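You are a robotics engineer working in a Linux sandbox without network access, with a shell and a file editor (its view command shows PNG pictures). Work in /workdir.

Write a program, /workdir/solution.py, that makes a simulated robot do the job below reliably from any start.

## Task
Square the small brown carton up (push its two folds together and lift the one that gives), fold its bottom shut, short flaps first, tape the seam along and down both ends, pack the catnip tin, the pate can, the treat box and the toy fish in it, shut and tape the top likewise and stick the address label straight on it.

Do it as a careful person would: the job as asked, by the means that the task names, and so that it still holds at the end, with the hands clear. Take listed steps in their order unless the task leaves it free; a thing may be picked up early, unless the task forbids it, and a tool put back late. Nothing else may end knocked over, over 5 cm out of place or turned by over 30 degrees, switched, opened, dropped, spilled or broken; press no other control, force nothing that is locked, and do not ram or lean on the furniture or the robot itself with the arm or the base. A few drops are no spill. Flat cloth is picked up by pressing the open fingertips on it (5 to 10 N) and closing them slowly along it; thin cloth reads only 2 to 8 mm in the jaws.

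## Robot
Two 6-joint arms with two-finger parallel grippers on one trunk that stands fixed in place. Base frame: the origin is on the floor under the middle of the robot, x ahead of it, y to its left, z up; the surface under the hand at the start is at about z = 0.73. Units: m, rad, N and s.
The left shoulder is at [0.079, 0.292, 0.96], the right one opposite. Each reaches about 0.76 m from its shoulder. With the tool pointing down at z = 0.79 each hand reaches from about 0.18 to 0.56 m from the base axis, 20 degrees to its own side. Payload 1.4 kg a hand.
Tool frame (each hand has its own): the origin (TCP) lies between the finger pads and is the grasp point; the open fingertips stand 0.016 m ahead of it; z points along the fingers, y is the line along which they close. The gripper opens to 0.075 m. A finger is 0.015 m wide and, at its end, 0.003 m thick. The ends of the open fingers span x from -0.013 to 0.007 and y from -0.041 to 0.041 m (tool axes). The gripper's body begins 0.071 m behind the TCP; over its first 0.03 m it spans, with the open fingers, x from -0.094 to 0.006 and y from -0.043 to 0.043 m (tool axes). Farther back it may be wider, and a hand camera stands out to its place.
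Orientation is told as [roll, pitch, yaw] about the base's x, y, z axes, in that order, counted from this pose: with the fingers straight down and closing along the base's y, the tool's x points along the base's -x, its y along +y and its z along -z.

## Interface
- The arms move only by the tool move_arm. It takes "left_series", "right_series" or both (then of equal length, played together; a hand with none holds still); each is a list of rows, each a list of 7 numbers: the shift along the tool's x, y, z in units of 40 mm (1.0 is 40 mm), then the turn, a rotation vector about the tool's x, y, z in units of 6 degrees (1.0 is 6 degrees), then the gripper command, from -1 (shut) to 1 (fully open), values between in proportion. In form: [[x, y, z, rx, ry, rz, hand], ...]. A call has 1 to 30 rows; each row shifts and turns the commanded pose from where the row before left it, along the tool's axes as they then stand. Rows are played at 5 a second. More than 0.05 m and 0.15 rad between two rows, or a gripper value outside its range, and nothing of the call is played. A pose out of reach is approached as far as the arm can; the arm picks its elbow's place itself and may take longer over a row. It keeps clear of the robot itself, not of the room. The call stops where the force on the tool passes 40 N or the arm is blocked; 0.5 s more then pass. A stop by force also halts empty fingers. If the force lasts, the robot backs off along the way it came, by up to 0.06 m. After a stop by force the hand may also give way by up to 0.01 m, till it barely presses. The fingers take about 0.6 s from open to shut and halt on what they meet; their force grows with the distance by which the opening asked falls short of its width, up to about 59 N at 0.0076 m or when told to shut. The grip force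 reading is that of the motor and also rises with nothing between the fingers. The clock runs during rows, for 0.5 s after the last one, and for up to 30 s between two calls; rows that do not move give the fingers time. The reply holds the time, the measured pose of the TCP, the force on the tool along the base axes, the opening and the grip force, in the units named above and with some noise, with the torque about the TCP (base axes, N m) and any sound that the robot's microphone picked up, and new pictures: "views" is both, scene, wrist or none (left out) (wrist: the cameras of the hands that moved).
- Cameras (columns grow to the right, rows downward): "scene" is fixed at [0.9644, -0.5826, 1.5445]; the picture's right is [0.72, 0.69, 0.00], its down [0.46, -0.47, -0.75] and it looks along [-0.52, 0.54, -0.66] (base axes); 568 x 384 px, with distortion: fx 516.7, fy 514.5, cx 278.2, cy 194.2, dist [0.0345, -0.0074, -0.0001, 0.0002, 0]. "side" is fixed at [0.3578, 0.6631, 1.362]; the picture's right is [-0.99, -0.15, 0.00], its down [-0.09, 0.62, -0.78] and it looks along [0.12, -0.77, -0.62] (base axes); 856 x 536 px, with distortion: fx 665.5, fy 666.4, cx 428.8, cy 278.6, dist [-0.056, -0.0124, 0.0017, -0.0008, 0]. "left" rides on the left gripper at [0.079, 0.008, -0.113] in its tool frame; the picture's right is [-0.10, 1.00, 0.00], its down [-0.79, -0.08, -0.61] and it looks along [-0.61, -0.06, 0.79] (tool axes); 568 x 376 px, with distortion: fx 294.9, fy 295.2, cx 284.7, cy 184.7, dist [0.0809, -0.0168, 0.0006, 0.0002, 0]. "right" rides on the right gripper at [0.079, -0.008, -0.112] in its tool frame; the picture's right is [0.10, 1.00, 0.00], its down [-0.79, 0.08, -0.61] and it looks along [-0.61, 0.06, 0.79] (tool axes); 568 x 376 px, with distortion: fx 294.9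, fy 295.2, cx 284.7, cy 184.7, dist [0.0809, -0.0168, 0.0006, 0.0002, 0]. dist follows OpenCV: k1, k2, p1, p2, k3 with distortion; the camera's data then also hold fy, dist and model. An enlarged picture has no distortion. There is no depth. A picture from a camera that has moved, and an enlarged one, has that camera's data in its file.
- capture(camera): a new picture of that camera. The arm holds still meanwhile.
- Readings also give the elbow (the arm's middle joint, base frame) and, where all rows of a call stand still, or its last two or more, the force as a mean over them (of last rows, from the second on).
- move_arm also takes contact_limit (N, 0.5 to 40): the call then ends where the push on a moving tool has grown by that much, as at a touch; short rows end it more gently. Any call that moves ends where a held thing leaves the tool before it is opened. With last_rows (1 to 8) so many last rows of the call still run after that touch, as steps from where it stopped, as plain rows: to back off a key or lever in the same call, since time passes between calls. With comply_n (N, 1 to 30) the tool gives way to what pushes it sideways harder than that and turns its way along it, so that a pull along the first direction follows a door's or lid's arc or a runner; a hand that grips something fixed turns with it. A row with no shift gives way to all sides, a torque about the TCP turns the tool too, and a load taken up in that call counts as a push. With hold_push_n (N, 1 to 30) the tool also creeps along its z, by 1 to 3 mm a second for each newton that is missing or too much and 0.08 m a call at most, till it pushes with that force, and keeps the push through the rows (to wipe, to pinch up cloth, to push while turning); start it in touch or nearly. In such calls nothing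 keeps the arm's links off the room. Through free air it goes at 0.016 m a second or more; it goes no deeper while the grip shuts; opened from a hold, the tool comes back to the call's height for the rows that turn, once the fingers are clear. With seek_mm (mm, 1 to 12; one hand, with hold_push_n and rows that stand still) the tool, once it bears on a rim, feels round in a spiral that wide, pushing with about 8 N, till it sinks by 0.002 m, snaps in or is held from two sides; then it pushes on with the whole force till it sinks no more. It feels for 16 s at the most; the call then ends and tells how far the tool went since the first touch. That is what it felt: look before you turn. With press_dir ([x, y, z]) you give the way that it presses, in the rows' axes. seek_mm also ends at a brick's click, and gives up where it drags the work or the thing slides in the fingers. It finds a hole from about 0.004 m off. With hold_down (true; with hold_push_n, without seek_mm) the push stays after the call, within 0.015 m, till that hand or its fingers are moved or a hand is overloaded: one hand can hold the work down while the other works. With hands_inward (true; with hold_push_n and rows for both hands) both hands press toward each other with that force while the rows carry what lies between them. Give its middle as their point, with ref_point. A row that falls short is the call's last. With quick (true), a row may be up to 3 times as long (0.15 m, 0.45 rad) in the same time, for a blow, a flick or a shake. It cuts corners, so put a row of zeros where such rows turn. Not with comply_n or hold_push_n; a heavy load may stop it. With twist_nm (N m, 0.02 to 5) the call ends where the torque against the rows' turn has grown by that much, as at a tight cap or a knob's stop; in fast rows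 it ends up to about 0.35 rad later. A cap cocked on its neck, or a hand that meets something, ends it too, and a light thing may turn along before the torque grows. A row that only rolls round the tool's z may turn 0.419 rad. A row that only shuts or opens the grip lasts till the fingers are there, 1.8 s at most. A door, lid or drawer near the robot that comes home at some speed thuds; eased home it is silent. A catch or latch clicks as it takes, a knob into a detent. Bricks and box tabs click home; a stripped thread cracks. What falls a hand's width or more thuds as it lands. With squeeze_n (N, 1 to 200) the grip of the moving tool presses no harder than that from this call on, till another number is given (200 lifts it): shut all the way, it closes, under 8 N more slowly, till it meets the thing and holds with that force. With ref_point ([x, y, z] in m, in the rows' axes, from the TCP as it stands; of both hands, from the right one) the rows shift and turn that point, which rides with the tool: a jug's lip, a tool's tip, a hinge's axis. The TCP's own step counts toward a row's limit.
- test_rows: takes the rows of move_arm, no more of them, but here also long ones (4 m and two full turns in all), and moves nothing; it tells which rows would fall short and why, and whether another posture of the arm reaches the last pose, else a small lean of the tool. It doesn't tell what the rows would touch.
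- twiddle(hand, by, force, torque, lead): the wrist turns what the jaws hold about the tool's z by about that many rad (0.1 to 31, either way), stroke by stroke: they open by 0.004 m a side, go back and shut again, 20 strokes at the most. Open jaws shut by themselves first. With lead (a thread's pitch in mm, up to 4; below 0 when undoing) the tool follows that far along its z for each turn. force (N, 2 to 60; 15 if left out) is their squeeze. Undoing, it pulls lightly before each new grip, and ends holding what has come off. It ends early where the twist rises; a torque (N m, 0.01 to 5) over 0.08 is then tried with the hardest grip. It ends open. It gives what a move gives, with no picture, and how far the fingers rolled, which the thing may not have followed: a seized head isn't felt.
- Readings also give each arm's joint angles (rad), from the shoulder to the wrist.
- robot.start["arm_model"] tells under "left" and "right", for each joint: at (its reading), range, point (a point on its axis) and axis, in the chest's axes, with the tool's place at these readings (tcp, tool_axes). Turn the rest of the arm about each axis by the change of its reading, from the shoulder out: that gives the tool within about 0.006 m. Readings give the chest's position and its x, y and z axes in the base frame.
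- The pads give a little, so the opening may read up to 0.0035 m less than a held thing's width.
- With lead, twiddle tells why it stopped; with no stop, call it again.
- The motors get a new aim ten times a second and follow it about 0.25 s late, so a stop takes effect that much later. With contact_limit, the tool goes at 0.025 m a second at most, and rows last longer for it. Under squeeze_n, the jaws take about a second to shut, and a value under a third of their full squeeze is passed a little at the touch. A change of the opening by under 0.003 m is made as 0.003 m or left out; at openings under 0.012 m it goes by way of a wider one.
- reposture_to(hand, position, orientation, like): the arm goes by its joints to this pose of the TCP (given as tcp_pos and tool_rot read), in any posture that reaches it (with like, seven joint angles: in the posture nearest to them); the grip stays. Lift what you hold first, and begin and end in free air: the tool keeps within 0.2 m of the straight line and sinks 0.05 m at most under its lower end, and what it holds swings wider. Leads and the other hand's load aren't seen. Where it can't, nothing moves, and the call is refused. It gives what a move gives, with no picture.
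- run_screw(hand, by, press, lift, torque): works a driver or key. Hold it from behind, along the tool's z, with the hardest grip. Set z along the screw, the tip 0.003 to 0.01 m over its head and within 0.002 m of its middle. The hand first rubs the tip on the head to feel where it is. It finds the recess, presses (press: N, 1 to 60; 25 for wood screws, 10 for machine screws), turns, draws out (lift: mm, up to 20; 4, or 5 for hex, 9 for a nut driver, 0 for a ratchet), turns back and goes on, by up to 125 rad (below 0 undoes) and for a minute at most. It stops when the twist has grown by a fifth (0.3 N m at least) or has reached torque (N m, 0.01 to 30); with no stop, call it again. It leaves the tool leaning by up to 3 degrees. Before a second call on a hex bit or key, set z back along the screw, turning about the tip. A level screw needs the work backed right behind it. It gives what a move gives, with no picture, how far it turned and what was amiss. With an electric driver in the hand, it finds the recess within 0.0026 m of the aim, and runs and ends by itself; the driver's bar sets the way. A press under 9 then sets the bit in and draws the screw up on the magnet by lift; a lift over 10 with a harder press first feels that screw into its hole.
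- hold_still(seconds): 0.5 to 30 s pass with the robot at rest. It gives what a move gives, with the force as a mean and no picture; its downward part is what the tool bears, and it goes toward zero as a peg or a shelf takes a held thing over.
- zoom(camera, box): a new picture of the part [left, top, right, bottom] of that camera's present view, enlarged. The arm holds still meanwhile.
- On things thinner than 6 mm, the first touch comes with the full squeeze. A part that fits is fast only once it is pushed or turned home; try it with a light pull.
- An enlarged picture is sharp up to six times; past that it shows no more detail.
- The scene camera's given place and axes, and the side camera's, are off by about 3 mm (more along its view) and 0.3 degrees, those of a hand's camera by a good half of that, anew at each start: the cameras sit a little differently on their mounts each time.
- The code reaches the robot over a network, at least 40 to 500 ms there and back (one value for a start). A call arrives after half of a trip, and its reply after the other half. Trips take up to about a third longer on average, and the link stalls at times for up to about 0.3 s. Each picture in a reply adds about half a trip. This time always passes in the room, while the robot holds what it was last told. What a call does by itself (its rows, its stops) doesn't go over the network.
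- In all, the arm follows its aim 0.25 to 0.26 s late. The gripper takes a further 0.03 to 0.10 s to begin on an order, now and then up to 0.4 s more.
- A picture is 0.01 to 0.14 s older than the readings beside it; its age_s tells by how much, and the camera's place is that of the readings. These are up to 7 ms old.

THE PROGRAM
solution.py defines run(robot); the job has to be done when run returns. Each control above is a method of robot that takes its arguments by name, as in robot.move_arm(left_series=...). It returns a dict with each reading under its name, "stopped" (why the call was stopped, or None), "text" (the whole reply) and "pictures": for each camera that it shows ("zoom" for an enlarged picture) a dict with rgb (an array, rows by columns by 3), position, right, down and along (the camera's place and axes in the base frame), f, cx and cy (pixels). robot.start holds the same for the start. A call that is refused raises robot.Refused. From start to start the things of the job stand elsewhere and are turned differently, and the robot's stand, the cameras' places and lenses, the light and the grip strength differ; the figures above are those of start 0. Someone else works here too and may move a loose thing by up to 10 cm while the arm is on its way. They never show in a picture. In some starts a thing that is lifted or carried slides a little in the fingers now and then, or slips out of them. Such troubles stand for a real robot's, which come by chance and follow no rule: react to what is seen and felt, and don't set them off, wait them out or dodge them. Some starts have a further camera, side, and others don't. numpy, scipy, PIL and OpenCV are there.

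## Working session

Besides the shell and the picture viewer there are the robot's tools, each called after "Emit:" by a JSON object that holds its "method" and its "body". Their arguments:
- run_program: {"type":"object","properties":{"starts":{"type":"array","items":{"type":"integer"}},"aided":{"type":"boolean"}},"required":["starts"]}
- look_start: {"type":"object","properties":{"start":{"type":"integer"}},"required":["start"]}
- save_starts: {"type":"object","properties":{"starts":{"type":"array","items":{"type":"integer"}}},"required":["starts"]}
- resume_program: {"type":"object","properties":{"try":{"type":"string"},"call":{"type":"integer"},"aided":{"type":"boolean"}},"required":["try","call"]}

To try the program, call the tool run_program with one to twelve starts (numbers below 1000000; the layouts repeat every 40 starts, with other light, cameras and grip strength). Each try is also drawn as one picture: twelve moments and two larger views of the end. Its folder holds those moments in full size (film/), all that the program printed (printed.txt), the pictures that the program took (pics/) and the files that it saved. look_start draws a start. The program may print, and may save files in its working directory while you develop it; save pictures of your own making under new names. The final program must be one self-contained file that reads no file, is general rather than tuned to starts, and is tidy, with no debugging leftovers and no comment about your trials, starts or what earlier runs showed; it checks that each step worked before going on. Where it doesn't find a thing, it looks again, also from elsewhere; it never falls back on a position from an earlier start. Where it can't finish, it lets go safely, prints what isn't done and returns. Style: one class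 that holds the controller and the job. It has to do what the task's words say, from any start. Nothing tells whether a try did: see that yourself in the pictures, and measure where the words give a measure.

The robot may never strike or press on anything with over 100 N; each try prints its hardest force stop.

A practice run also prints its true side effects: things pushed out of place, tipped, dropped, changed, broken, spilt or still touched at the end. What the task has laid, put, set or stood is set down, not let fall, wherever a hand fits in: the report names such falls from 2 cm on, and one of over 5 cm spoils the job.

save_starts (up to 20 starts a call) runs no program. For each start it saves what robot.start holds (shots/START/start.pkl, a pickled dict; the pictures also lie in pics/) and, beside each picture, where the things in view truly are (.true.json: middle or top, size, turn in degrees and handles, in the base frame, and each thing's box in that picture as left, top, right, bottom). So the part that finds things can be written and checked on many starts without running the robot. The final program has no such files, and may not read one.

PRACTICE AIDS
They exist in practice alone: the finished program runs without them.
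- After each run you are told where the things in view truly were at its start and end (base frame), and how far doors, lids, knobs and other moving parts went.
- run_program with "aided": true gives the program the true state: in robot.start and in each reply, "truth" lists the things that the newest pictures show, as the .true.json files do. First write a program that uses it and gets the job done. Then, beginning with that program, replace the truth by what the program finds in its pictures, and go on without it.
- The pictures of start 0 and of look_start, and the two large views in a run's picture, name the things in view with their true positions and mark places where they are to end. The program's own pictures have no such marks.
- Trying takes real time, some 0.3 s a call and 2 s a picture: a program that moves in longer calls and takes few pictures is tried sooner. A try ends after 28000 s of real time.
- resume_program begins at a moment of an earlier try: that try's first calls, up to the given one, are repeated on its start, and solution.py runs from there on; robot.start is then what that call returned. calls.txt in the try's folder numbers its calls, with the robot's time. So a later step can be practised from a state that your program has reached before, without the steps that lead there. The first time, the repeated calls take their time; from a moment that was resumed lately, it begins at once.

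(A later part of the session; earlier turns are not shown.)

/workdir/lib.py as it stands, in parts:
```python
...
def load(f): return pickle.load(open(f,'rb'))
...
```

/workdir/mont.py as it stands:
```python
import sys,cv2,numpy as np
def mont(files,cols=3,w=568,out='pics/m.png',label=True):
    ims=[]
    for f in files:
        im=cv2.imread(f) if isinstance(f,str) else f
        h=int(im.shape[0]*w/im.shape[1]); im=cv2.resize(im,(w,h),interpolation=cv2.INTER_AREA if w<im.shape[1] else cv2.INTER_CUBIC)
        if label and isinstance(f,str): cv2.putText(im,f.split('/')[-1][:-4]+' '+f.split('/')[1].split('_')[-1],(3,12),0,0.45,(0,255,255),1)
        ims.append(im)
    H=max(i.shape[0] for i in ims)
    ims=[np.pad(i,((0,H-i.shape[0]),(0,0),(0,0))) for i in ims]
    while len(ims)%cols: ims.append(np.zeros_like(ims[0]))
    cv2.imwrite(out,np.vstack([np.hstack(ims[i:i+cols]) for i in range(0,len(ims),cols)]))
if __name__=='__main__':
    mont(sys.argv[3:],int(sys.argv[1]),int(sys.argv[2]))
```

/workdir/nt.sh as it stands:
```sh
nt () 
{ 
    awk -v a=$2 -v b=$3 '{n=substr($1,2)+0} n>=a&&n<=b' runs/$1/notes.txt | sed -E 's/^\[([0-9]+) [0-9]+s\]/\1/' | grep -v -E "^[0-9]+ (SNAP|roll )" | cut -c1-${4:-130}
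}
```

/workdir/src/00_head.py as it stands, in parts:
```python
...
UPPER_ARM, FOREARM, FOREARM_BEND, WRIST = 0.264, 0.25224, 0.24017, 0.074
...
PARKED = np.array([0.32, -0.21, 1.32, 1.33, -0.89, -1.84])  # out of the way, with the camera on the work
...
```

View /workdir/pics/m.png

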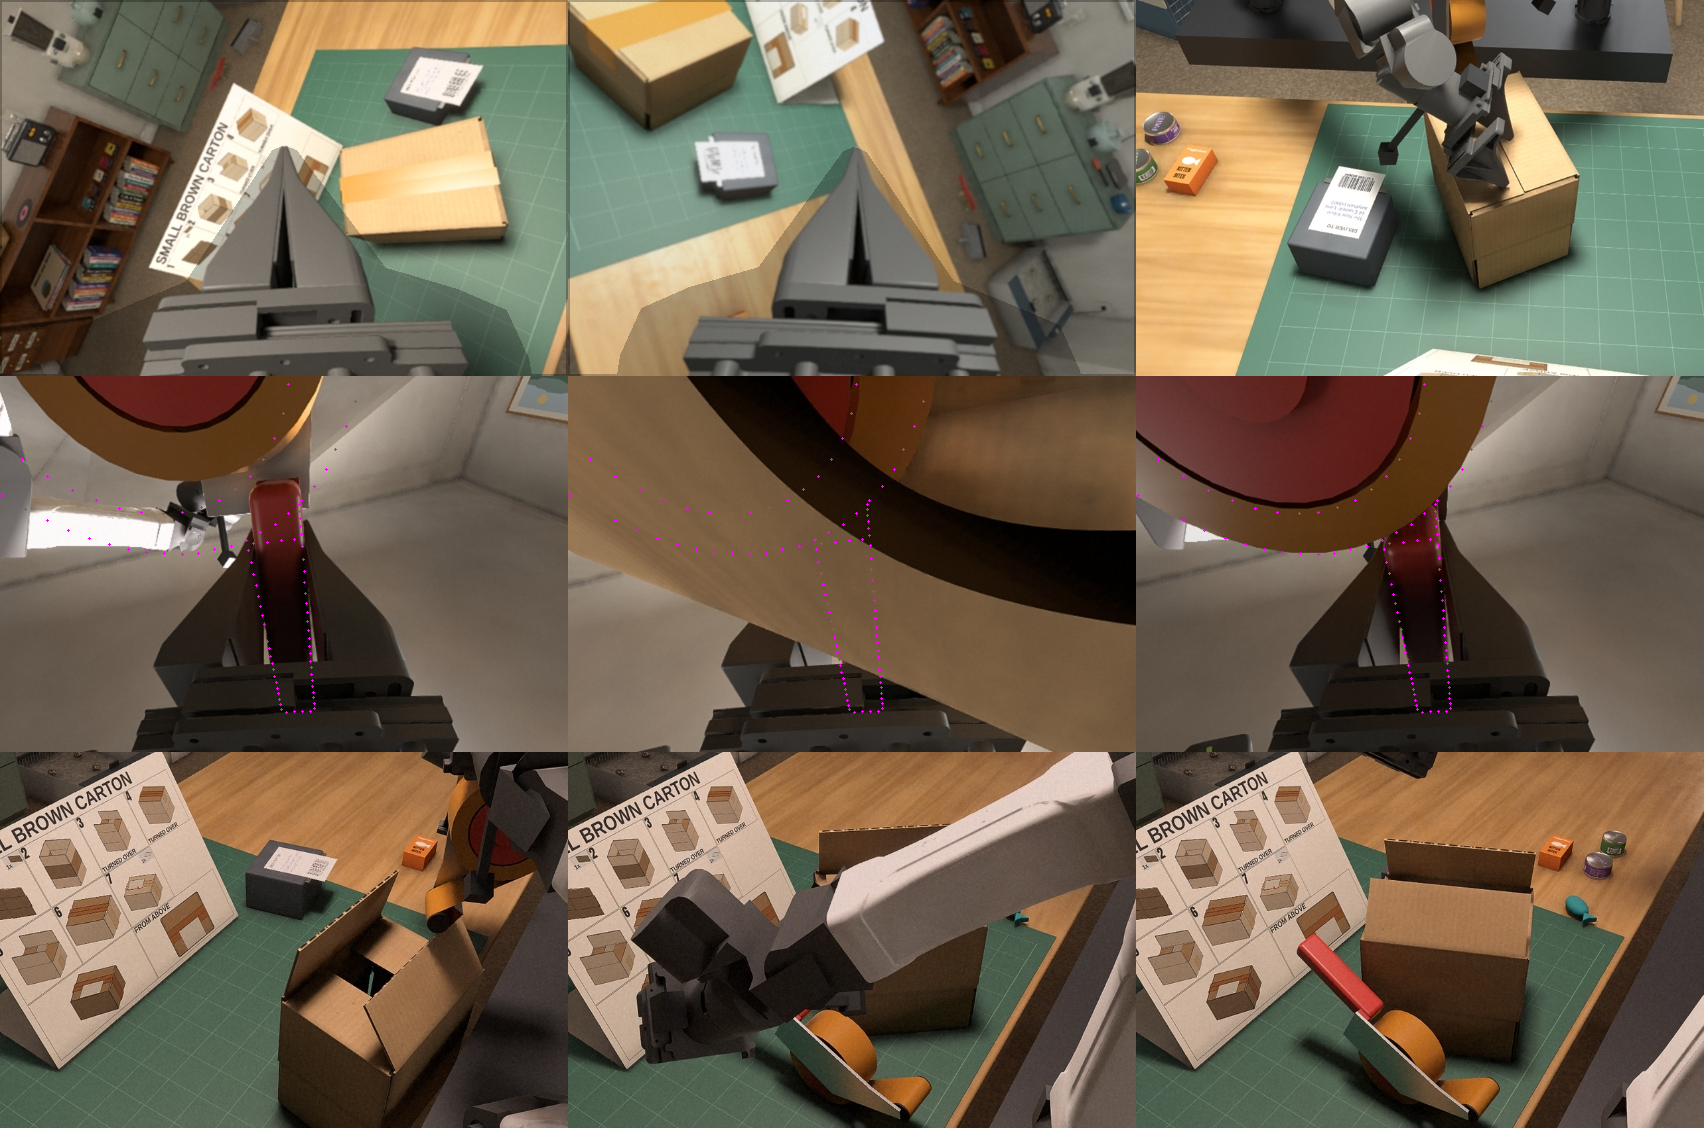

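```bash
cd /workdir && cat src/50_control.py src/55_planning.py
```

```text
class Packer:
    """The controller of both arms and the job that they do."""

    def __init__(self, robot):
        self.robot = robot
        self.reply = robot.start
        self.command = {h: read_pose(self.reply, h) for h in HANDS}
        self.goal = {h: joints_for(h, self.command[h]) for h in HANDS}
        self.opening = {h: FULL_OPENING for h in HANDS}
        self.drift = {h: np.zeros(6) for h in HANDS}  # the way each joint last moved, -1 to 1
        self.trim = {h: np.zeros(6) for h in HANDS}
        self.push = {}  # by hand: a force to exert, and its place in the tool's frame
        self.carried = {}  # by hand: a thing's name, and the tool's pose in that thing's frame
        self.errors = {h: np.zeros(16) for h in HANDS}
        self.mount = {h: inverse(self.command[h]) @ stated_pose(self.reply["pictures"][h]) for h in HANDS}
        self.tint, self.lens, self.pictures = dict.fromkeys(HANDS), {}, []
        self.things, self.mislaid = {}, []
        self.solids = {"table": [(pose((0.7, 0, MAT - 0.02)), vec(0.55, 1, 0.02))],
                       "stand": [(pose(middle), vec(*half)) for middle, half in STAND]}
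        self.front, self.side = 0.15, 0.6  # the mat's near and left edges
        self.shear, self.flaps = FLAT, np.zeros((2, 4))
        self.carton_seen = self.taped = self.label_laid = self.label_pressed = False
        self.gun_home = self.gun_rest = self.label_hold = None

    # ------------------------------------------------------------ where the hands are

    def effort(self, hand, q):
        """Joint torques for what the hand carries and pushes."""
        forces = [self.push[hand]] if hand in self.push else []
        if hand in self.carried:
            name, grasp = self.carried[hand]
            forces.append((WEIGHT[name] * Z, apply(inverse(grasp), GUN_BALANCE * (name == GUN))))
        return sum((force @ jacobian(hand, q, point)[:3] for force, point in forces), np.zeros(6))

    def joints(self, hand):
        q = joints_for(hand, read_pose(self.reply, hand))
        return q - BACKLASH * self.drift[hand] - FLEX * self.effort(hand, q)

    def here(self, hand):
        """Where the tool truly is."""
        return true_pose(hand, self.joints(hand), self.errors[hand])

    def aim(self, hand):
        """Where the tool was last sent."""
        return true_pose(hand, self.goal[hand], self.errors[hand])

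    def solve(self, hand, T):
        return true_joints(hand, T, self.errors[hand])

    # ------------------------------------------------------------ moving

    def order(self, hand, q):
        """The pose to command so that the joints come to rest at q."""
        q = np.clip(q + max(JOINT_LOW[2] - q[2], 0) * vec(0, -0.5, 1, -0.5, 0, 0), JOINT_LOW, JOINT_HIGH)
        step = q - self.goal[hand]
        drift = np.clip(self.drift[hand] + step / 0.004, -1, 1)
        self.trim[hand] = self.trim[hand] * np.exp(-abs(step) / 0.3 - abs(drift - self.drift[hand]))
        self.goal[hand], self.drift[hand] = q, drift
        weight, effort = own_weight(hand, q), self.effort(hand, q)
        friction = FRICTION + FRICTION_PER_NM * abs(weight) + BACKLASH
        lead = SAG * weight + effort * (1 / STIFFNESS + FLEX) + 0.9 * friction * drift + self.trim[hand]
        return chain(hand, np.clip(q + lead, JOINT_LOW, JOINT_HIGH))[0]

    def send(self, tracks, again=3, **options):
        """Play joint tracks of equal length, one entry a row.

        A call also ends at a mere jolt, or when something slides between the jaws. The rest is then played,
        unless a hand is off its way or has lost what it held.
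        """
        require(min(joint_margin(q) for track in tracks.values() for q in track) > -0.3, "a pose is out of reach")
        self.carton_seen = False
        rows, entry_of_row = {h: [] for h in tracks}, []
        for index, entries in enumerate(zip(*tracks.values())):
            orders = {h: self.order(h, q) for h, q in zip(tracks, entries)}
            parts = 1 + int(max(max(np.divide(apart(self.command[h], T), (0.048, 0.145))) for h, T in orders.items()))
            entry_of_row += [index] * parts
            for hand, T in orders.items():
                begin = self.command[hand]
                for part in range(1, parts + 1):
                    reached = blend(begin, T, part / parts)
                    step = inverse(self.command[hand]) @ reached
                    grip = -1 if hand in self.carried else np.clip(2 * self.opening[hand] / FULL_OPENING - 1, -1, 1)
                    rows[hand].append(np.r_[step[:3, 3] / 0.04, rotvec(step[:3, :3]) / np.radians(6), grip].tolist())
                    self.command[hand] = reached
        for first in range(0, len(entry_of_row), 30):
            self.reply = self.robot.move_arm(**{h + "_series": r[first:first + 30] for h, r in rows.items()}, **options)
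            stop = self.reply["stopped"] or "out of reach" * ("out of reach" in self.reply["text"])
            if not stop:
                continue
            tracks = {h: tracks.get(h, [self.goal[h]] * (entry_of_row[-1] + 1)) for h in HANDS}
            self.take_up(anchored="now the measured one" in stop)
            row = re.search(r"row (\d+)", stop)
            index = entry_of_row[min(first + int(row[1]), len(entry_of_row)) - 1] if row else -1
            astray = max(apart(self.here(h), true_pose(h, tracks[h][index], self.errors[h]))[0] for h in HANDS)
            require(again and (astray < 0.03 or "left the tool" in stop), f"a move did not finish: {stop}")
            for hand in list(self.carried):
                self.reply = self.robot.hold_still(seconds=1)
                self.check_hold(hand)
            return self.send({h: [*track[index:], track[-1]] for h, track in tracks.items()}, again - 1, **options)

    def take_up(self, anchored):
        """Go on from where a stopped call has left both hands."""
        for hand in HANDS:
            self.drift[hand], self.trim[hand] = np.zeros(6), np.zeros(6)
            self.command[hand], self.goal[hand] = read_pose(self.reply, hand), self.joints(hand)
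            if not anchored:
                with contextlib.suppress(self.robot.Refused):
                    self.robot.reposture_to(hand=hand, position=self.reply[hand + "_tcp_pos"],
                                            orientation=self.reply[hand + "_tool_rot"])

    def move(self, speed=0.12, **paths):
        """Take each named hand in straight lines through a pose or a list of poses, in step."""
        paths = {h: [self.aim(h)] + (p if isinstance(p, list) else [p]) for h, p in paths.items()}
        tracks = {h: [] for h in paths}
        for leg in range(len(next(iter(paths.values()))) - 1):
            length = max(max(np.multiply(apart(p[leg], p[leg + 1]), (1, 0.25))) for p in paths.values())
            count = max(1, int(np.ceil(length / (0.2 * speed) - 0.01)))
            for hand, p in paths.items():
                tracks[hand] += [self.solve(hand, blend(p[leg], p[leg + 1], (i + 1) / count)) for i in range(count)]
        self.send(tracks)

    def turn_joints(self, **ends):
        count = 2 + int(max(np.max(abs(q - self.goal[h])) for h, q in ends.items()) / 0.1)
        self.send({h: np.linspace(self.goal[h], q, count + 1)[1:] for h, q in ends.items()})

    def stay(self, *hands, rows=1, **options):
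        """Give the hands time, and their present push and opening."""
        self.send({h: [self.goal[h]] * rows for h in hands}, **options)

    def settle(self, *hands, point=TIP * Z, within=0.0015, tries=4):
        """Work off what friction has left between a point of each tool and its aim.

        Joints go on in their last direction where that will do, as turning one back is less exact.
        """
        scale = vec(1, 1, 1, 0.07, 0.07, 0.07)
        for _ in range(tries):
            late = []
            for hand in hands:
                here, aim, q = self.here(hand), self.aim(hand), self.joints(hand)
                error = scale * np.r_[apply(aim, point) - apply(here, point), rotvec(aim[:3, :3] @ here[:3, :3].T)]
                if np.linalg.norm(error) < within:
                    continue
                way = np.where(self.drift[hand] < 0, -1.0, 1.0)
                J = scale[:, None] * jacobian(hand, q, point) * way
                steps = nnls(np.vstack([np.c_[J, -J], np.diag([0.03] * 6 + [0.12] * 6)]), np.r_[error, np.zeros(12)])[0]
                onward, back = np.minimum(steps[:6], 0.04), np.minimum(steps[6:], 0.04)
                turned = back > 0.0025
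                self.trim[hand] = np.where(turned, q - self.goal[hand] - way * back, self.trim[hand] + way * onward)
                self.drift[hand] = np.where(turned, -way, np.where(onward > 0.001, way, self.drift[hand]))
                late.append(hand)
            if not late:
                return
            self.stay(*late)

    def grip(self, squeeze=200, **openings):
        """Set the jaws of each named hand and give them time."""
        self.opening.update(openings)
        self.stay(*openings, rows=2, squeeze_n=squeeze)

    def jaws(self, hand):
        return self.reply[hand + "_opening"]

    def lag(self, hand):
        """From where the fingertips are to where they were sent."""
        return apply(self.aim(hand), TIP * Z) - apply(self.here(hand), TIP * Z)

    # ------------------------------------------------------------ choosing poses and ways

    def posture(self, hand, T):
        """Joint angles for a pose, good enough for planning. Near full stretch they have to be exact."""
        errors = self.errors[hand]
        q = joints_for(hand, shifted(T, -errors[6:9] - errors[12:15])) - errors[:6]
        return self.solve(hand, T) if q[2] < 1.1 and joint_margin(q) > 0 else q

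    def held_balls(self, hand):
        if hand not in self.carried:
            return np.zeros((0, 4))
        name, grasp = self.carried[hand]
        if name in HELD_BALLS:
            return placed(inverse(grasp), HELD_BALLS[name])
        middle, half = PARTS[name][0]
        return placed(inverse(grasp), outline(2 * half[0], 2 * half[1], middle[2] - half[2]))

    def balls(self, hand, q=None):
        errors = self.errors[hand]
        opening = GRIPPED[self.carried[hand][0]] if hand in self.carried else self.opening[hand]
        carried = np.vstack([hand_balls(hand, opening), self.held_balls(hand)])
        balls = arm_balls(hand, (self.goal[hand] if q is None else q) + errors[:6], carried)
        return balls + np.r_[errors[6:9] + errors[12:15], 0]

    def boxes(self, *but, also=()):
        """Everything that is in the way, the table first."""
        return stacked([box for name, boxes in self.solids.items() if name not in but for box in boxes] + list(also))

    def ease(self, hand, poses, boxes, arms=(), least=-np.inf):
        """1 where the joints and the arm have all the room they need in these poses, under 0 where they have none.

        The fingertips and what they hold may touch the table. The reckoning is cut short once it is under `least`.
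        """
        postures = [self.posture(hand, T) for T in poses]
        offsets = self.errors[hand][:6] * (0, 0, 0, 1, 1, 1)
        ease = min(1, min(joint_margin(q + offset) for q in postures for offset in (0, offsets)) / EASY_MARGIN)
        for q in postures:
            if ease <= least:
                break
            balls = self.balls(hand, q)
            gaps = ball_gaps(balls, boxes)
            gaps[0, :12] += np.repeat((1, 0.018, 0.008), 4)
            gaps[0, HAND_BALLS:-LINK_BALLS] = 1
            ease = min(ease, min([gaps.min()] + [gap_between(balls, arm) for arm in arms]) / EASY_GAP)
        return ease

    @staticmethod
    def best(rate, *choices, enough=0.97):
        """The best rating and the picks that give it, one from each list; the first that are good `enough` will do."""
        top, chosen = -np.inf, None
        for picks in itertools.product(*choices):
            rating = rate(top + 0.02, *picks)
            if rating > top + 0.02:
                top, chosen = rating, picks
            if top >= enough:
                break
        return top, chosen

    def pick(self, hand, plan, *choices, but=(), also=(), enough=0.97):
        """The choices for which `plan` gives the easiest poses."""
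        boxes = self.boxes(*but, also=also)
        ease, picks = self.best(lambda least, *p: self.ease(hand, plan(*p), boxes, least=least), *choices, enough=enough)
        self.note("pick", hand, round(ease, 2), picks)  #dev
        require(ease >= 0, f"the {hand} arm has no room for its next move")
        return picks

    def way_room(self, hand, stops, boxes, arm, least):
        """By how much an arm has more room than it needs on its way through these postures."""
        legs = [np.linspace(a, b, 1 + int(abs(b - a) @ JOINT_REACH / 0.015), endpoint=False) for a, b in zip(stops, stops[1:])]
        way = np.vstack(legs + [stops[-1]])

        def gap(q):
            balls = self.balls(hand, q)
            return min(ball_gaps(balls, boxes).min(), gap_between(balls, arm))

        count = np.arange(len(way))
        needs = np.minimum(np.minimum(gap(way[0]) + 0.002 * count, gap(way[-1]) + 0.002 * count[::-1]) - 0.004, 0.025)
        room = np.inf
        for i in np.argsort(count % 4, kind="stable"):
            room = min(room, gap(way[i]) - needs[i])
            if room <= least:
                break
        return room

    def route(self, hand, end):
        """The shortest way of an arm to a posture round whatever is in the way: its spare room, and its stops."""
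        begin, boxes, arm = self.goal[hand], self.boxes(), self.balls(OTHER[hand])
        lifts = [lift * vec(0, -1, 0, 0, 0, 0) for lift in (0, 0.15, 0.3, 0.5, 0.8)]
        detours = np.random.default_rng(0).normal(vec(0, -0.3, 0, 0, 0, 0), 0.4, (200, 6))
        ways = [[begin + a, end + b] for a in lifts for b in lifts] + [[(begin + end) / 2 + d] for d in detours[:100]]
        ways += [[begin + a / 2, end + b / 2] for a, b in zip(detours, detours[::-1])]
        ways = [np.array([begin, *np.clip(way, JOINT_LOW, JOINT_HIGH), end]) for way in ways]
        most, chosen = -np.inf, None
        for stops in sorted(ways, key=lambda stops: np.linalg.norm(np.diff(stops, axis=0) * JOINT_REACH, axis=1).sum()):
            room = self.way_room(hand, stops, boxes, arm, most)
            if room > most:
                most, chosen = room, stops
            if most >= 0:
                break
        return most, chosen

    def travel(self, hand, end):
        room, stops = self.route(hand, end)
        if room < 0: self.note("travel", hand, "room", room)  #dev
        require(room > -0.02, f"the {hand} arm finds no free way")
        legs = [np.linspace(a, b, 2 + int(abs(b - a).max() / 0.1))[1:] for a, b in zip(stops, stops[1:])]
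        self.send({hand: np.vstack(legs)})

    def reach(self, hand, T, within=0.004):
        self.travel(hand, self.solve(hand, T))
        self.settle(hand, within=within, tries=3)

    def park(self, *hands):
        """Take arms out of the way; one that is boxed in by the other goes second."""
        away = [hand for hand in hands if not np.allclose(self.goal[hand], PARKED * MIRROR[hand])]
        if len(away) == 2 and self.route(away[0], PARKED * MIRROR[away[0]])[0] < 0:
            away.sort(key=lambda hand: -self.route(hand, PARKED * MIRROR[hand])[0])
        for hand in away:
            self.travel(hand, PARKED * MIRROR[hand])
```

```bash
cd /workdir && for d in runs/06[4579]_start* runs/070_start*; do grep -H "left the tool\|see grip\|gun is not in\|gun is nowhere" $d/notes.txt | grep -v "right hand" | grep -v "see grip 0\.[3-9][0-9]* -\?[0-3]$" | sed -E 's#runs/##; s#/notes.txt:# #; s/; the commanded.*//; s/TEXT //; s/stopped in row//; s/check_hold < send < //' | cut -c1-130; done | grep -v "^06[457].*see grip\|^069.*see grip"; . ./nt.sh; nt 070_start151 347 420 170 | grep -v " stance \| shut "
```

```text
064_start13 [190 461s]  2 (left hand): the held thing left the tool
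064_start13 [353 854s]  4 (left hand): the held thing left the tool
064_start13 [619 1508s]  2 (left hand): the held thing left the tool
064_start13 [621 1511s]  2 (left hand): the held thing left the tool
064_start15 [190 458s]  4 (left hand): the held thing left the tool
064_start15 [191 459s]  1 (left hand): the held thing left the tool
064_start15 [248 582s]  2 (left hand): the held thing left the tool
064_start15 [250 585s]  2 (left hand): the held thing left the tool
064_start15 [252 587s]  2 (left hand): the held thing left the tool
064_start15 [411 953s]  4 (left hand): the held thing left the tool
064_start2 [146 307s]  5 (left hand): the held thing left the tool
064_start2 [191 404s]  2 (left hand): the held thing left the tool
064_start2 [193 407s]  2 (left hand): the held thing left the tool
064_start2 [352 753s]  4 (left hand): the held thing left the tool
064_start22 [220 493s]  2 (left hand): the held thing left the tool
064_start22 [383 858s]  4 (left hand): the held thing left the tool
064_start22 [650 1484s]  2 (left hand): the held thing left the tool
064_start26 [242 524s]  2 (left hand): the held thing left the tool
064_start26 [678 1580s]  2 (left hand): the held thing left the tool
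064_start3 [173 391s]  5 (left hand): the held thing left the tool
064_start3 [174 392s]  1 (left hand): the held thing left the tool
064_start3 [222 492s]  2 (left hand): the held thing left the tool
064_start3 [224 495s]  2 (left hand): the held thing left the tool
064_start3 [700 1464s]  2 (left hand): the held thing left the tool
064_start3 [702 1467s]  2 (left hand): the held thing left the tool
064_start6 [172 409s]  4 (left hand): the held thing left the tool
064_start6 [219 524s]  2 (left hand): the held thing left the tool
064_start6 [615 1567s]  2 (left hand): the held thing left the tool
064_start8 [238 491s]  2 (left hand): the held thing left the tool
064_start8 [240 494s]  2 (left hand): the held thing left the tool
064_start8 [406 840s]  4 (left hand): the held thing left the tool
064_start8 [676 1419s]  2 (left hand): the held thing left the tool
065_start11 [231 530s]  2 (left hand): the held thing left the tool
065_start11 [233 533s]  2 (left hand): the held thing left the tool
065_start11 [395 893s]  4 (left hand): the held thing left the tool
065_start11 [604 1445s]  2 (left hand): the held thing left the tool
065_start11 [606 1448s]  2 (left hand): the held thing left the tool
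065_start25 [224 498s]  2 (left hand): the held thing left the tool
065_start25 [226 501s]  2 (left hand): the held thing left the tool
065_start25 [637 1482s]  2 (left hand): the held thing left the tool
065_start29 [172 344s]  4 (left hand): the held thing left the tool
065_start29 [215 438s]  2 (left hand): the held thing left the tool
065_start29 [376 766s]  4 (left hand): the held thing left the tool
065_start29 [580 1246s]  2 (left hand): the held thing left the tool
065_start29 [582 1248s]  2 (left hand): the held thing left the tool
065_start33 [280 616s]  2 (left hand): the held thing left the tool
065_start33 [435 941s]  4 (left hand): the held thing left the tool
065_start33 [664 1464s]  2 (left hand): the held thing left the tool
065_start35 [169 352s]  5 (left hand): the held thing left the tool
065_start35 [374 777s]  4 (left hand): the held thing left the tool
065_start41 [241 575s]  2 (left hand): the held thing left the tool
065_start41 [663 1591s]  2 (left hand): the held thing left the tool
065_start42 [156 385s]  5 (left hand): the held thing left the tool
065_start42 [200 494s]  2 (left hand): the held thing left the tool
065_start42 [202 497s]  2 (left hand): the held thing left the tool
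065_start42 [448 1090s]  4 (left hand): the held thing left the tool
065_start42 [681 1701s]  2 (left hand): the held thing left the tool
065_start43 [185 404s]  5 (left hand): the held thing left the tool
065_start43 [228 494s]  2 (left hand): the held thing left the tool
065_start43 [230 496s]  2 (left hand): the held thing left the tool
065_start43 [393 830s]  4 (left hand): the held thing left the tool
065_start43 [609 1328s]  2 (left hand): the held thing left the tool
065_start47 [207 477s]  2 (left hand): the held thing left the tool
065_start47 [209 479s]  2 (left hand): the held thing left the tool
065_start47 [211 482s]  2 (left hand): the held thing left the tool
065_start47 [372 825s]  4 (left hand): the held thing left the tool
065_start47 [586 1340s]  2 (left hand): the held thing left the tool
065_start50 [185 406s]  4 (left hand): the held thing left the tool
065_start50 [186 407s]  1 (left hand): the held thing left the tool
065_start50 [230 504s]  2 (left hand): the held thing left the tool
065_start50 [232 506s]  2 (left hand): the held thing left the tool
067_start111 [176 452s]  5 (left hand): the held thing left the tool
067_start111 [177 453s]  2 (left hand): the held thing left the tool
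067_start111 [216 550s]  2 (left hand): the held thing left the tool
067_start111 [375 932s]  4 (left hand): the held thing left the tool
067_start111 [621 1595s]  2 (left hand): the held thing left the tool
067_start12 [152 336s]  5 (left hand): the held thing left the tool
067_start12 [192 428s]  2 (left hand): the held thing left the tool
067_start12 [350 778s]  4 (left hand): the held thing left the tool
067_start12 [561 1326s]  2 (left hand): the held thing left the tool
067_start12 [564 1330s]  2 (left hand): the held thing left the tool
067_start14 [139 300s]  4 (left hand): the held thing left the tool
067_start14 [177 386s]  2 (left hand): the held thing left the tool
067_start14 [179 388s]  2 (left hand): the held thing left the tool
067_start14 [332 719s]  4 (left hand): the held thing left the tool
067_start14 [598 1367s]  2 (left hand): the held thing left the tool
067_start14 [600 1369s]  2 (left hand): the held thing left the tool
067_start16 [225 544s]  2 (left hand): the held thing left the tool
067_start16 [227 547s]  2 (left hand): the held thing left the tool
067_start16 [229 550s]  2 (left hand): the held thing left the tool
067_start16 [388 915s]  4 (left hand): the held thing left the tool
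067_start16 [600 1473s]  2 (left hand): the held thing left the tool
067_start16 [602 1476s]  2 (left hand): the held thing left the tool
067_start16 [604 1479s]  2 (left hand): the held thing left the tool
067_start17 [185 398s]  2 (left hand): the held thing left the tool
067_start18 [153 317s]  5 (left hand): the held thing left the tool
067_start18 [201 430s]  2 (left hand): the held thing left the tool
067_start18 [555 1251s]  2 (left hand): the held thing left the tool
067_start19 [197 435s]  2 (left hand): the held thing left the tool
067_start19 [352 769s]  4 (left hand): the held thing left the tool
067_start19 [582 1319s]  2 (left hand): the held thing left the tool
067_start19 [584 1321s]  2 (left hand): the held thing left the tool
067_start4 [202 433s]  2 (left hand): the held thing left the tool
067_start4 [563 1193s]  4 (left hand): the held thing left the tool
067_start5 [144 322s]  4 (left hand): the held thing left the tool
067_start5 [184 416s]  2 (left hand): the held thing left the tool
067_start5 [343 765s]  4 (left hand): the held thing left the tool
067_start5 [551 1301s]  2 (left hand): the held thing left the tool
067_start5 [553 1304s]  2 (left hand): the held thing left the tool
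067_start9 [202 427s]  2 (left hand): the held thing left the tool
067_start95 [168 407s]  4 (left hand): the held thing left the tool
067_start95 [169 409s]  1 (left hand): the held thing left the tool
067_start95 [209 498s]  2 (left hand): the held thing left the tool
067_start95 [364 834s]  4 (left hand): the held thing left the tool
067_start95 [575 1358s]  2 (left hand): the held thing left the tool
067_start95 [577 1360s]  2 (left hand): the held thing left the tool
069_start24 [163 374s]  4 (left hand): the held thing left the tool
069_start24 [211 504s]  2 (left hand): the held thing left the tool
069_start24 [213 506s]  2 (left hand): the held thing left the tool
069_start24 [379 888s]  4 (left hand): the held thing left the tool
069_start24 [576 1418s]  2 (left hand): the held thing left the tool
069_start28 [150 317s]  5 (left hand): the held thing left the tool
069_start28 [189 407s]  2 (left hand): the held thing left the tool
069_start28 [191 410s]  2 (left hand): the held thing left the tool
069_start28 [330 758s] TROUBLE the tape gun is nowhere to be seen find < attempt < find < see < attempt < see < pick_up < take_gun
069_start28 [426 964s]  4 (left hand): the held thing left the tool
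069_start28 [624 1479s]  2 (left hand): the held thing left the tool
069_start28 [626 1482s]  2 (left hand): the held thing left the tool
069_start30 [205 441s]  2 (left hand): the held thing left the tool
069_start30 [209 446s]  2 (left hand): the held thing left the tool
069_start30 [372 790s]  4 (left hand): the held thing left the tool
069_start30 [591 1322s]  2 (left hand): the held thing left the tool
069_start32 [230 486s]  2 (left hand): the held thing left the tool
069_start32 [232 488s]  2 (left hand): the held thing left the tool
069_start32 [467 960s]  4 (left hand): the held thing left the tool
069_start32 [688 1504s]  2 (left hand): the held thing left the tool
069_start34 [141 329s]  5 (left hand): the held thing left the tool
069_start34 [183 427s]  2 (left hand): the held thing left the tool
069_start34 [563 1356s]  2 (left hand): the held thing left the tool
069_start34 [565 1359s]  2 (left hand): the held thing left the tool
069_start36 [160 364s]  5 (left hand): the held thing left the tool
069_start36 [211 494s]  2 (left hand): the held thing left the tool
069_start36 [377 868s]  4 (left hand): the held thing left the tool
069_start36 [582 1420s]  2 (left hand): the held thing left the tool
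069_start37 [209 536s]  2 (left hand): the held thing left the tool
069_start37 [592 1560s]  2 (left hand): the held thing left the tool
069_start38 [165 382s]  4 (left hand): the held thing left the tool
069_start38 [206 477s]  2 (left hand): the held thing left the tool
069_start38 [371 840s]  4 (left hand): the held thing left the tool
069_start38 [582 1394s]  2 (left hand): the held thing left the tool
069_start60 [206 528s]  2 (left hand): the held thing left the tool
069_start60 [410 1027s]  4 (left hand): the held thing left the tool
069_start60 [670 1748s]  2 (left hand): the held thing left the tool
069_start60 [672 1751s]  2 (left hand): the held thing left the tool
069_start60 [805 2079s]  12 (left hand): the held thing left the tool
069_start60 [806 2081s] TROUBLE the tape gun is not in the hand send < travel < reach < put_down < carry < achieve
069_start61 [193 426s]  4 (left hand): the held thing left the tool
069_start61 [234 520s]  2 (left hand): the held thing left the tool
069_start63 [170 371s]  5 (left hand): the held thing left the tool
069_start63 [209 459s]  2 (left hand): the held thing left the tool
069_start79 [228 495s]  2 (left hand): the held thing left the tool
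069_start79 [624 1381s]  2 (left hand): the held thing left the tool
069_start79 [784 1763s]  14 (left hand): the held thing left the tool
069_start79 [785 1764s] TROUBLE the tape gun is not in the hand send < travel < reach < tape_seam < achieve
070_start101 [186 443s]  5 (left hand): the held thing left the tool
070_start101 [226 538s]  2 (left hand): the held thing left the tool
070_start101 [228 541s]  2 (left hand): the held thing left the tool
070_start101 [407 930s]  4 (left hand): the held thing left the tool
070_start101 [606 1452s]  2 (left hand): the held thing left the tool
070_start101 [608 1455s]  2 (left hand): the held thing left the tool
070_start106 [224 539s]  2 (left hand): the held thing left the tool
070_start106 [324 784s] see grip 0.45 4
070_start119 [218 478s]  2 (left hand): the held thing left the tool
070_start119 [220 480s]  2 (left hand): the held thing left the tool
070_start119 [384 837s]  4 (left hand): the held thing left the tool
070_start119 [664 1580s] see grip 0.45 8
070_start135 [215 517s]  5 (left hand): the held thing left the tool
070_start135 [256 617s]  2 (left hand): the held thing left the tool
070_start135 [258 619s]  2 (left hand): the held thing left the tool
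070_start135 [260 622s]  2 (left hand): the held thing left the tool
070_start135 [639 1513s]  2 (left hand): the held thing left the tool
070_start135 [641 1516s]  2 (left hand): the held thing left the tool
070_start135 [718 1723s] see grip 0.46 6
070_start151 [242 537s]  2 (left hand): the held thing left the tool
070_start151 [376 890s] TROUBLE the tape gun is nowhere to be seen find < attempt < find < see < attempt < see < pick_up < take_gu
070_start151 [497 1164s]  4 (left hand): the held thing left the tool
070_start151 [721 1737s]  2 (left hand): the held thing left the tool
070_start151 [723 1740s]  2 (left hand): the held thing left the tool
070_start151 [725 1742s]  2 (left hand): the held thing left the tool
070_start44 [205 437s]  2 (left hand): the held thing left the tool
070_start44 [209 442s]  2 (left hand): the held thing left the tool
070_start49 [160 336s]  4 (left hand): the held thing left the tool
070_start49 [200 426s]  2 (left hand): the held thing left the tool
070_start49 [202 429s]  2 (left hand): the held thing left the tool
070_start49 [560 1257s]  2 (left hand): the held thing left the tool
070_start49 [562 1260s]  2 (left hand): the held thing left the tool
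070_start51 [228 495s]  2 (left hand): the held thing left the tool
070_start51 [230 498s]  2 (left hand): the held thing left the tool
070_start51 [397 854s]  4 (left hand): the held thing left the tool
070_start51 [621 1414s]  2 (left hand): the held thing left the tool
070_start51 [623 1416s]  2 (left hand): the held thing left the tool
070_start57 [349 740s]  4 (left hand): the held thing left the tool
070_start57 [554 1253s]  2 (left hand): the held thing left the tool
070_start57 [556 1256s]  2 (left hand): the held thing left the tool
070_start57 [621 1418s] see grip 0.4 11
070_start65 [220 512s]  2 (left hand): the held thing left the tool
070_start65 [222 515s]  2 (left hand): the held thing left the tool
070_start65 [385 888s]  4 (left hand): the held thing left the tool
070_start65 [581 1419s]  2 (left hand): the held thing left the tool
070_start65 [583 1422s]  2 (left hand): the held thing left the tool
070_start68 [185 403s]  2 (left hand): the held thing left the tool
070_start68 [546 1289s]  2 (left hand): the held thing left the tool
070_start81 [150 325s]  5 (left hand): the held thing left the tool
070_start81 [198 447s]  2 (left hand): the held thing left the tool
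070_start81 [200 450s]  2 (left hand): the held thing left the tool
070_start81 [288 657s] see grip 0.22 20
070_start81 [306 688s]  2 (left hand): the held thing left the tool
070_start81 [314 704s] see grip 0.13 -5
070_start81 [385 912s] heard: thud |  17 (left hand): the held thing left the tool
070_start81 [386 914s] TROUBLE the tape gun is not in the hand send < travel < reach < put_down < back_off < achieve
347 TROUBLE one long flap lies on the other require < shut_long_flaps < tape_seam < achieve
350 travel left room -0.0085
351 TEXT left hand out of reach, approached as far as the arm can: row 9 (row 9: the arm can't take that pose from this posture; short by 0.006 m and 0.017 rad)
353 TROUBLE a move did not finish: out of reach require < send < send < travel < reach < put_down < back_off < achieve
356 see carton 0.71 [0.385 0.086 0.859] yaw 23 up 1 shear 90 [53. 93. 44. 91.]
356 pick place 0.83 False [0.4  0.08] 0.4 now 0.83
356 travel left room -0.0085
359 see tape gun 0.24 [0.134 0.577] -32 
361 see tape gun 0.32 [0.172 0.652] -36 
364 see tape gun 0.17 [0.082 0.639] 98 
367 see tape gun 0.06 [0.427 0.027] -55 
369 see tape gun 0.16 [ 0.322 -0.51 ] 53 
372 see tape gun 0.13 [ 0.495 -0.445] 143 
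374 see tape gun 0.18 [0.424 0.061] 23 
376 see tape gun 0.17 [0.528 0.213] -146 
376 TROUBLE the tape gun is nowhere to be seen find < attempt < find < see < attempt < see < pick_up < take_gun < tape_seam < achieve
386 see carton 0.74 [0.387 0.086 0.859] yaw 23 up 1 shear 90 [54. 93. 45. 91.]
386 pick place 0.83 False [0.4  0.08] 0.4 now 0.83
388 see tape gun 0.68 [0.154 0.579] -47 
394 travel left room -0.0085
396 TEXT left hand out of reach, approached as far as the arm can: row 9 (row 9: the arm can't take that pose from this posture; short by 0.009 m and 0.035 rad)
398 TROUBLE a move did not finish: out of reach require < send < send < travel < reach < tape_seam < achieve
400 travel left room -0.0085
409 see carton 0.76 [0.387 0.087 0.859] yaw 23 up 1 shear 90 [54. 93. 47. 91.]
409 pick place 0.83 False [0.4  0.08] 0.4 now 0.83
411 see tape gun 0.68 [0.159 0.581] -49 
417 travel left room -0.0085
420 see grip 0.47 1
```

```bash
cd /workdir && cat > /tmp/a.py <<'E'
from lib import *
L=load('runs/070_start151/log.pkl')
for e in L:
    if e['n'] in (350,351,352,394,395,396,397,417,418,419): print(e['n'],np.round(e['r']['left_joint angles'],2),e['goal']['left'].round(2),e['r']['stopped'],e['r']['time'])
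E
./r /tmp/a.py; grep -h "out of reach" runs/06[79]_start*/notes.txt runs/070_start*/notes.txt | grep TEXT | cut -c1-200; sed -n 351,352p runs/070_start151/calls.txt | cut -c1-200
```

```text
350 [ 0.36 -1.02  0.    2.31  0.22  0.78  0.12] [-0.38 -1.02  2.31  0.23 -0.77 -0.12] None 792.5
351 [ 0.22 -1.2   0.    2.18  0.08  0.9   0.05] [ 1.25  0.37  2.23  0.49  0.05 -1.07] None 796.4
352 [ 0.19 -1.2   0.    2.19  0.13  0.87  0.06] [-0.17 -1.21  2.19  0.06 -0.72 -0.08] None 797.3
394 [-1.24  0.36  0.    2.24  0.49  1.63  1.08] [ 1.24  0.37  2.23  0.49  0.05 -1.08] None 935.2
395 [ 0.11 -0.98  0.    2.28  0.29  1.15  0.36] [-0.54 -1.01  2.31  0.22 -0.6  -0.12] None 945.1
396 [ 0.72 -1.29  0.    2.3   0.23  1.12  0.05] [-0.54 -1.01  2.31  0.22 -0.6  -0.12] None 947.5
397 [ 0.76 -1.29  0.    2.31  0.3   1.18  0.02] [-0.72 -1.29  2.3   0.24 -0.45 -0.05] None 948.6
417 [-1.23  0.38  0.    2.22  0.49  1.63  1.04] [ 1.23  0.38  2.21  0.5   0.05 -1.05] None 997.0
418 [ 0.1  -0.97  0.    2.28  0.29  1.14  0.35] [-0.53 -1.01  2.31  0.22 -0.61 -0.12] None 1007.4
419 [ 0.52 -1.01  0.    2.32  0.18  0.92  0.12] [-0.53 -1.01  2.31  0.22 -0.61 -0.12] None 1010.6
[95 202s] TEXT right hand out of reach, approached as far as the arm can: row 6 (row 6: the arm would meet the robot's body; short by 0.006 m and 0.0 rad)
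[304 669s] TEXT left hand out of reach, approached as far as the arm can: row 12 (row 12: joint 4, 6 at its end (1 is at the shoulder); short by 0.04 m and 0.087 rad)
[607 1374s] TEXT right hand out of reach, approached as far as the arm can: row 1 (row 1: the arm can't take that pose from this posture; short by 0.0 m and 0.052 rad)
[669 1593s] TEXT left hand out of reach, approached as far as the arm can: row 1 (row 1: the arm can't take that pose from this posture; short by 0.0 m and 0.052 rad)
[351 796s] TEXT left hand out of reach, approached as far as the arm can: row 9 (row 9: the arm can't take that pose from this posture; short by 0.006 m and 0.017 rad)
[396 948s] TEXT left hand out of reach, approached as far as the arm can: row 9 (row 9: the arm can't take that pose from this posture; short by 0.009 m and 0.035 rad)
[96 197s] TEXT right hand out of reach, approached as far as the arm can: row 6 (row 6: the arm would meet the robot's body; short by 0.005 m and 0.0 rad)
[101 201s] TEXT right hand out of reach, approached as far as the arm can: row 1 (row 1: the arm would meet the robot's body; short by 0.012 m and 0.035 rad)
351 796.4 s move_arm
352 797.3 s reposture_to
```

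```bash
cd /workdir && grep -n "def joint_margin" -A9 src/*.py | cut -d- -f3- | head -30; grep -n "^def gun_at" -A26 src/10_geometry.py | cut -d- -f2-; grep -n "^def gun_grasp" -A6 src/10_geometry.py | cut -d- -f2-;  grep -n "^def stances_of" -A12 src/*.py | cut -d- -f3-
```

```text
src/10_geometry.py:216:def joint_margins(q):
    """How far each joint is from its limits. Near full stretch the elbow counts by the reach that is left."""
    margins = np.minimum(q - JOINT_LOW, JOINT_HIGH - q)
    bend = q[2] - FOREARM_BEND
    margins[2] = min(margins[2], bend * abs(bend) - (JOINT_LOW[2] - FOREARM_BEND) ** 2)
    return margins


src/10_geometry.py:224:def joint_margin(q):
    return joint_margins(q).min()


def jacobian(hand, q, point=(0, 0, 0)):
    """Motion of a point of the tool, and the tool's turn, for each joint."""
    T, points, axes = chain(hand, q)
    return np.vstack([np.cross(axes, apply(T, point) - points).T, axes.T])


141:def gun_at(run, tilt=None):
    """The gun's pose in the seam's frame once its roller has `run` so far past the middle, and the normal there.

    The handle tilts ahead toward the far end, so that the blade keeps off the tape.
    """
    turn = np.sign(run) * np.clip((abs(run) - SEAM_END) / ROLLER_RADIUS, 0, SQUARE)
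    normal = vec(np.sin(turn), 0, np.cos(turn))
    touch = vec(np.clip(run, -SEAM_END, SEAM_END), 0, min(0, SEAM_END + ROLLER_RADIUS * SQUARE - abs(run)))
    R = rot((tilt or np.interp(run, (0, 0.1), (0.1, 0.88))) * Y) @ np.stack([-Z, -X, Y], 1)
    return pose(touch + ROLLER_RADIUS * normal - R @ ROLLER, R), normal


def run_at(place):
    """How far a roller at this place in the seam's frame has come along its way."""
    return np.sign(place[0]) * (min(abs(place[0]), CORNER) + max(0, 0.009 - place[2]))


def label_grasp(skew, pitch, flip):
    """Tool pose in the label's frame that pinches its free end, or a corner there if the fingers are skewed."""
    tip = vec(-0.015, -0.026 * np.clip(skew / 0.6, -1, 1), 0)
    return pose(-0.028 * X, rot(pitch * Y)) @ tool(tip, heading(skew), flip * Z) @ pose(0.002 * X)


def press_pose(along, across, bearing, tilt):
    """Tool pose in the seam's frame with both fingertips on the carton's top."""
    return level(along, across, 0, bearing) @ tool(0 * Z, X * np.sin(tilt) - Z * np.cos(tilt), Y)

136:def gun_grasp(flipped, tilt=0.0):
    """Tool pose in the gun's frame; flipped, the camera is toward the roller. The fingers `tilt` toward the roller."""
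    return pose((0.05 if flipped else 0.026 + 0.045 * tilt, 0, -0.009), rot(-tilt * Y) @ DOWN @ rot(flipped * np.pi * Z))


def gun_at(run, tilt=None):
    """The gun's pose in the seam's frame once its roller has `run` so far past the middle, and the normal there.
src/10_geometry.py:97:def stances_of(name):
    """The poses in which a thing may have come to rest over a point of the table: flat, on edge or on end."""
    if name not in (TIN, CAN, BOX):
        return [np.eye(4)]
    length, width, height = SIZE[name]
    return [np.eye(4)] + [pose((0, height / 2, tall / 2), rot(SQUARE * X) @ rot(turn * Z))
                          for tall, turn in {width: 0, length: SQUARE}.items()]


def is_on_edge(T):
    return bool(T[2, 2] < 0.5)
```

```bash
cd /workdir && grep -n "^def chain" -A42 src/10_geometry.py | cut -d- -f2-
```

```text
177:def chain(hand, q):
    """Tool pose, and a point on each joint's axis with that axis."""
    out, across = heading(q[0]), heading(q[0] + np.pi / 2)

    def link(angle):
        return out * np.sin(angle) + Z * np.cos(angle)

    base = vec(0.06, 0.3 * SIGN[hand], 0.96)
    shoulder = base + 0.02 * out
    elbow = shoulder + UPPER_ARM * link(q[1])
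    wrist = elbow + FOREARM * link(q[1] + q[2] - FOREARM_BEND)
    ahead, hinge = link(q[1:4].sum()), link(q[1:4].sum() - np.pi / 2)
    centre = wrist + WRIST * ahead
    z = ahead * np.cos(q[4]) + across * np.sin(q[4])
    side = across * np.cos(q[4]) - ahead * np.sin(q[4])
    c, s = np.cos(q[5]), np.sin(q[5])
    R = np.stack([side * s - hinge * c, side * c + hinge * s, z], 1)
    return (pose(centre + R @ WRIST_TO_TCP, R),
            np.array([base, shoulder, elbow, wrist, centre, centre]),
            np.array([Z, across, across, across, hinge, z]))


def joints_for(hand, T):
    """Joint angles for a tool pose; they lie outside their ranges where it is out of reach."""
    R = T[:3, :3]
    centre = T[:3, 3] - R @ WRIST_TO_TCP - vec(0.06, 0.3 * SIGN[hand], 0.96)
    azimuth = np.arctan2(centre[1], centre[0])
    out, across = heading(azimuth), heading(azimuth + np.pi / 2)
    pitch = np.arctan2(R[:, 2] @ out, R[2, 2]) % (2 * np.pi)
    hinge = Z * np.sin(pitch) - out * np.cos(pitch)
    r, h = centre @ out - 0.02 - WRIST * np.sin(pitch), centre[2] - WRIST * np.cos(pitch)
    c = (r * r + h * h - UPPER_ARM ** 2 - FOREARM ** 2) / (2 * UPPER_ARM * FOREARM)
    bend = np.arccos(max(c, -1)) if c < 1 else -np.sqrt(2 * (c - 1))
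    shoulder = np.arctan2(r, h) - np.arctan2(FOREARM * np.sin(bend), UPPER_ARM + FOREARM * np.cos(bend))
    elbow = bend + FOREARM_BEND
    return vec(azimuth, shoulder, elbow, pitch - shoulder - elbow,
               np.arcsin(np.clip(R[:, 2] @ across, -1, 1)), np.arctan2(R[:, 1] @ hinge, -R[:, 0] @ hinge))


def joint_margins(q):
    """How far each joint is from its limits. Near full stretch the elbow counts by the reach that is left."""
    margins = np.minimum(q - JOINT_LOW, JOINT_HIGH - q)
    bend = q[2] - FOREARM_BEND
```

```bash
cd /workdir && cat > /tmp/a.py <<'E'
from lib import *
def rad(q): return .02+np.sin(np.cumsum(q[1:4])-(0,FOREARM_BEND,0))@(UPPER_ARM,FOREARM,WRIST)
for d in sorted(glob.glob('runs/070_start*')):
    L=load(d+'/log.pkl'); a=sorted((round(rad(e['goal'][h])*1000),e['n'],h[0]) for e in L for h in e['moved']); print(d[9:],a[:1],[x[0] for x in a[:14]])
print(rad(PARKED))
E
./r /tmp/a.py
```

```text
start101 [(121, 326, 'l')] [121, 121, 121, 121, 127, 127, 127, 127, 127, 187, 192, 192, 192, 202]
start106 [(90, 439, 'l')] [90, 90, 90, 90, 90, 90, 93, 93, 94, 94, 96, 96, 96, 96]
start119 [(146, 305, 'l')] [146, 146, 146, 146, 146, 146, 146, 146, 146, 193, 199, 199, 205, 205]
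start135 [(131, 346, 'l')] [131, 131, 131, 131, 131, 131, 131, 131, 131, 131, 131, 170, 188, 188]
start151 [(87, 335, 'l')] [87, 87, 87, 89, 89, 89, 89, 89, 116, 116, 116, 116, 121, 121]
start44 [(145, 463, 'l')] [145, 145, 145, 145, 163, 163, 163, 163, 163, 163, 171, 171, 178, 178]
start49 [(131, 622, 'l')] [131, 131, 131, 131, 131, 142, 142, 142, 142, 203, 203, 203, 205, 205]
start51 [(130, 317, 'l')] [130, 130, 130, 130, 130, 147, 147, 147, 193, 197, 197, 197, 205, 205]
start57 [(146, 272, 'l')] [146, 146, 146, 157, 157, 157, 158, 158, 158, 200, 202, 205, 205, 205]
start65 [(141, 308, 'l')] [141, 141, 141, 144, 144, 144, 189, 189, 189, 190, 202, 203, 205, 205]
start68 [(128, 276, 'l')] [128, 128, 128, 132, 132, 132, 190, 195, 195, 195, 204, 205, 205, 205]
start81 [(133, 370, 'l')] [133, 133, 133, 145, 145, 145, 145, 145, 145, 145, 145, 145, 145, 145]
0.20549545392873475
```

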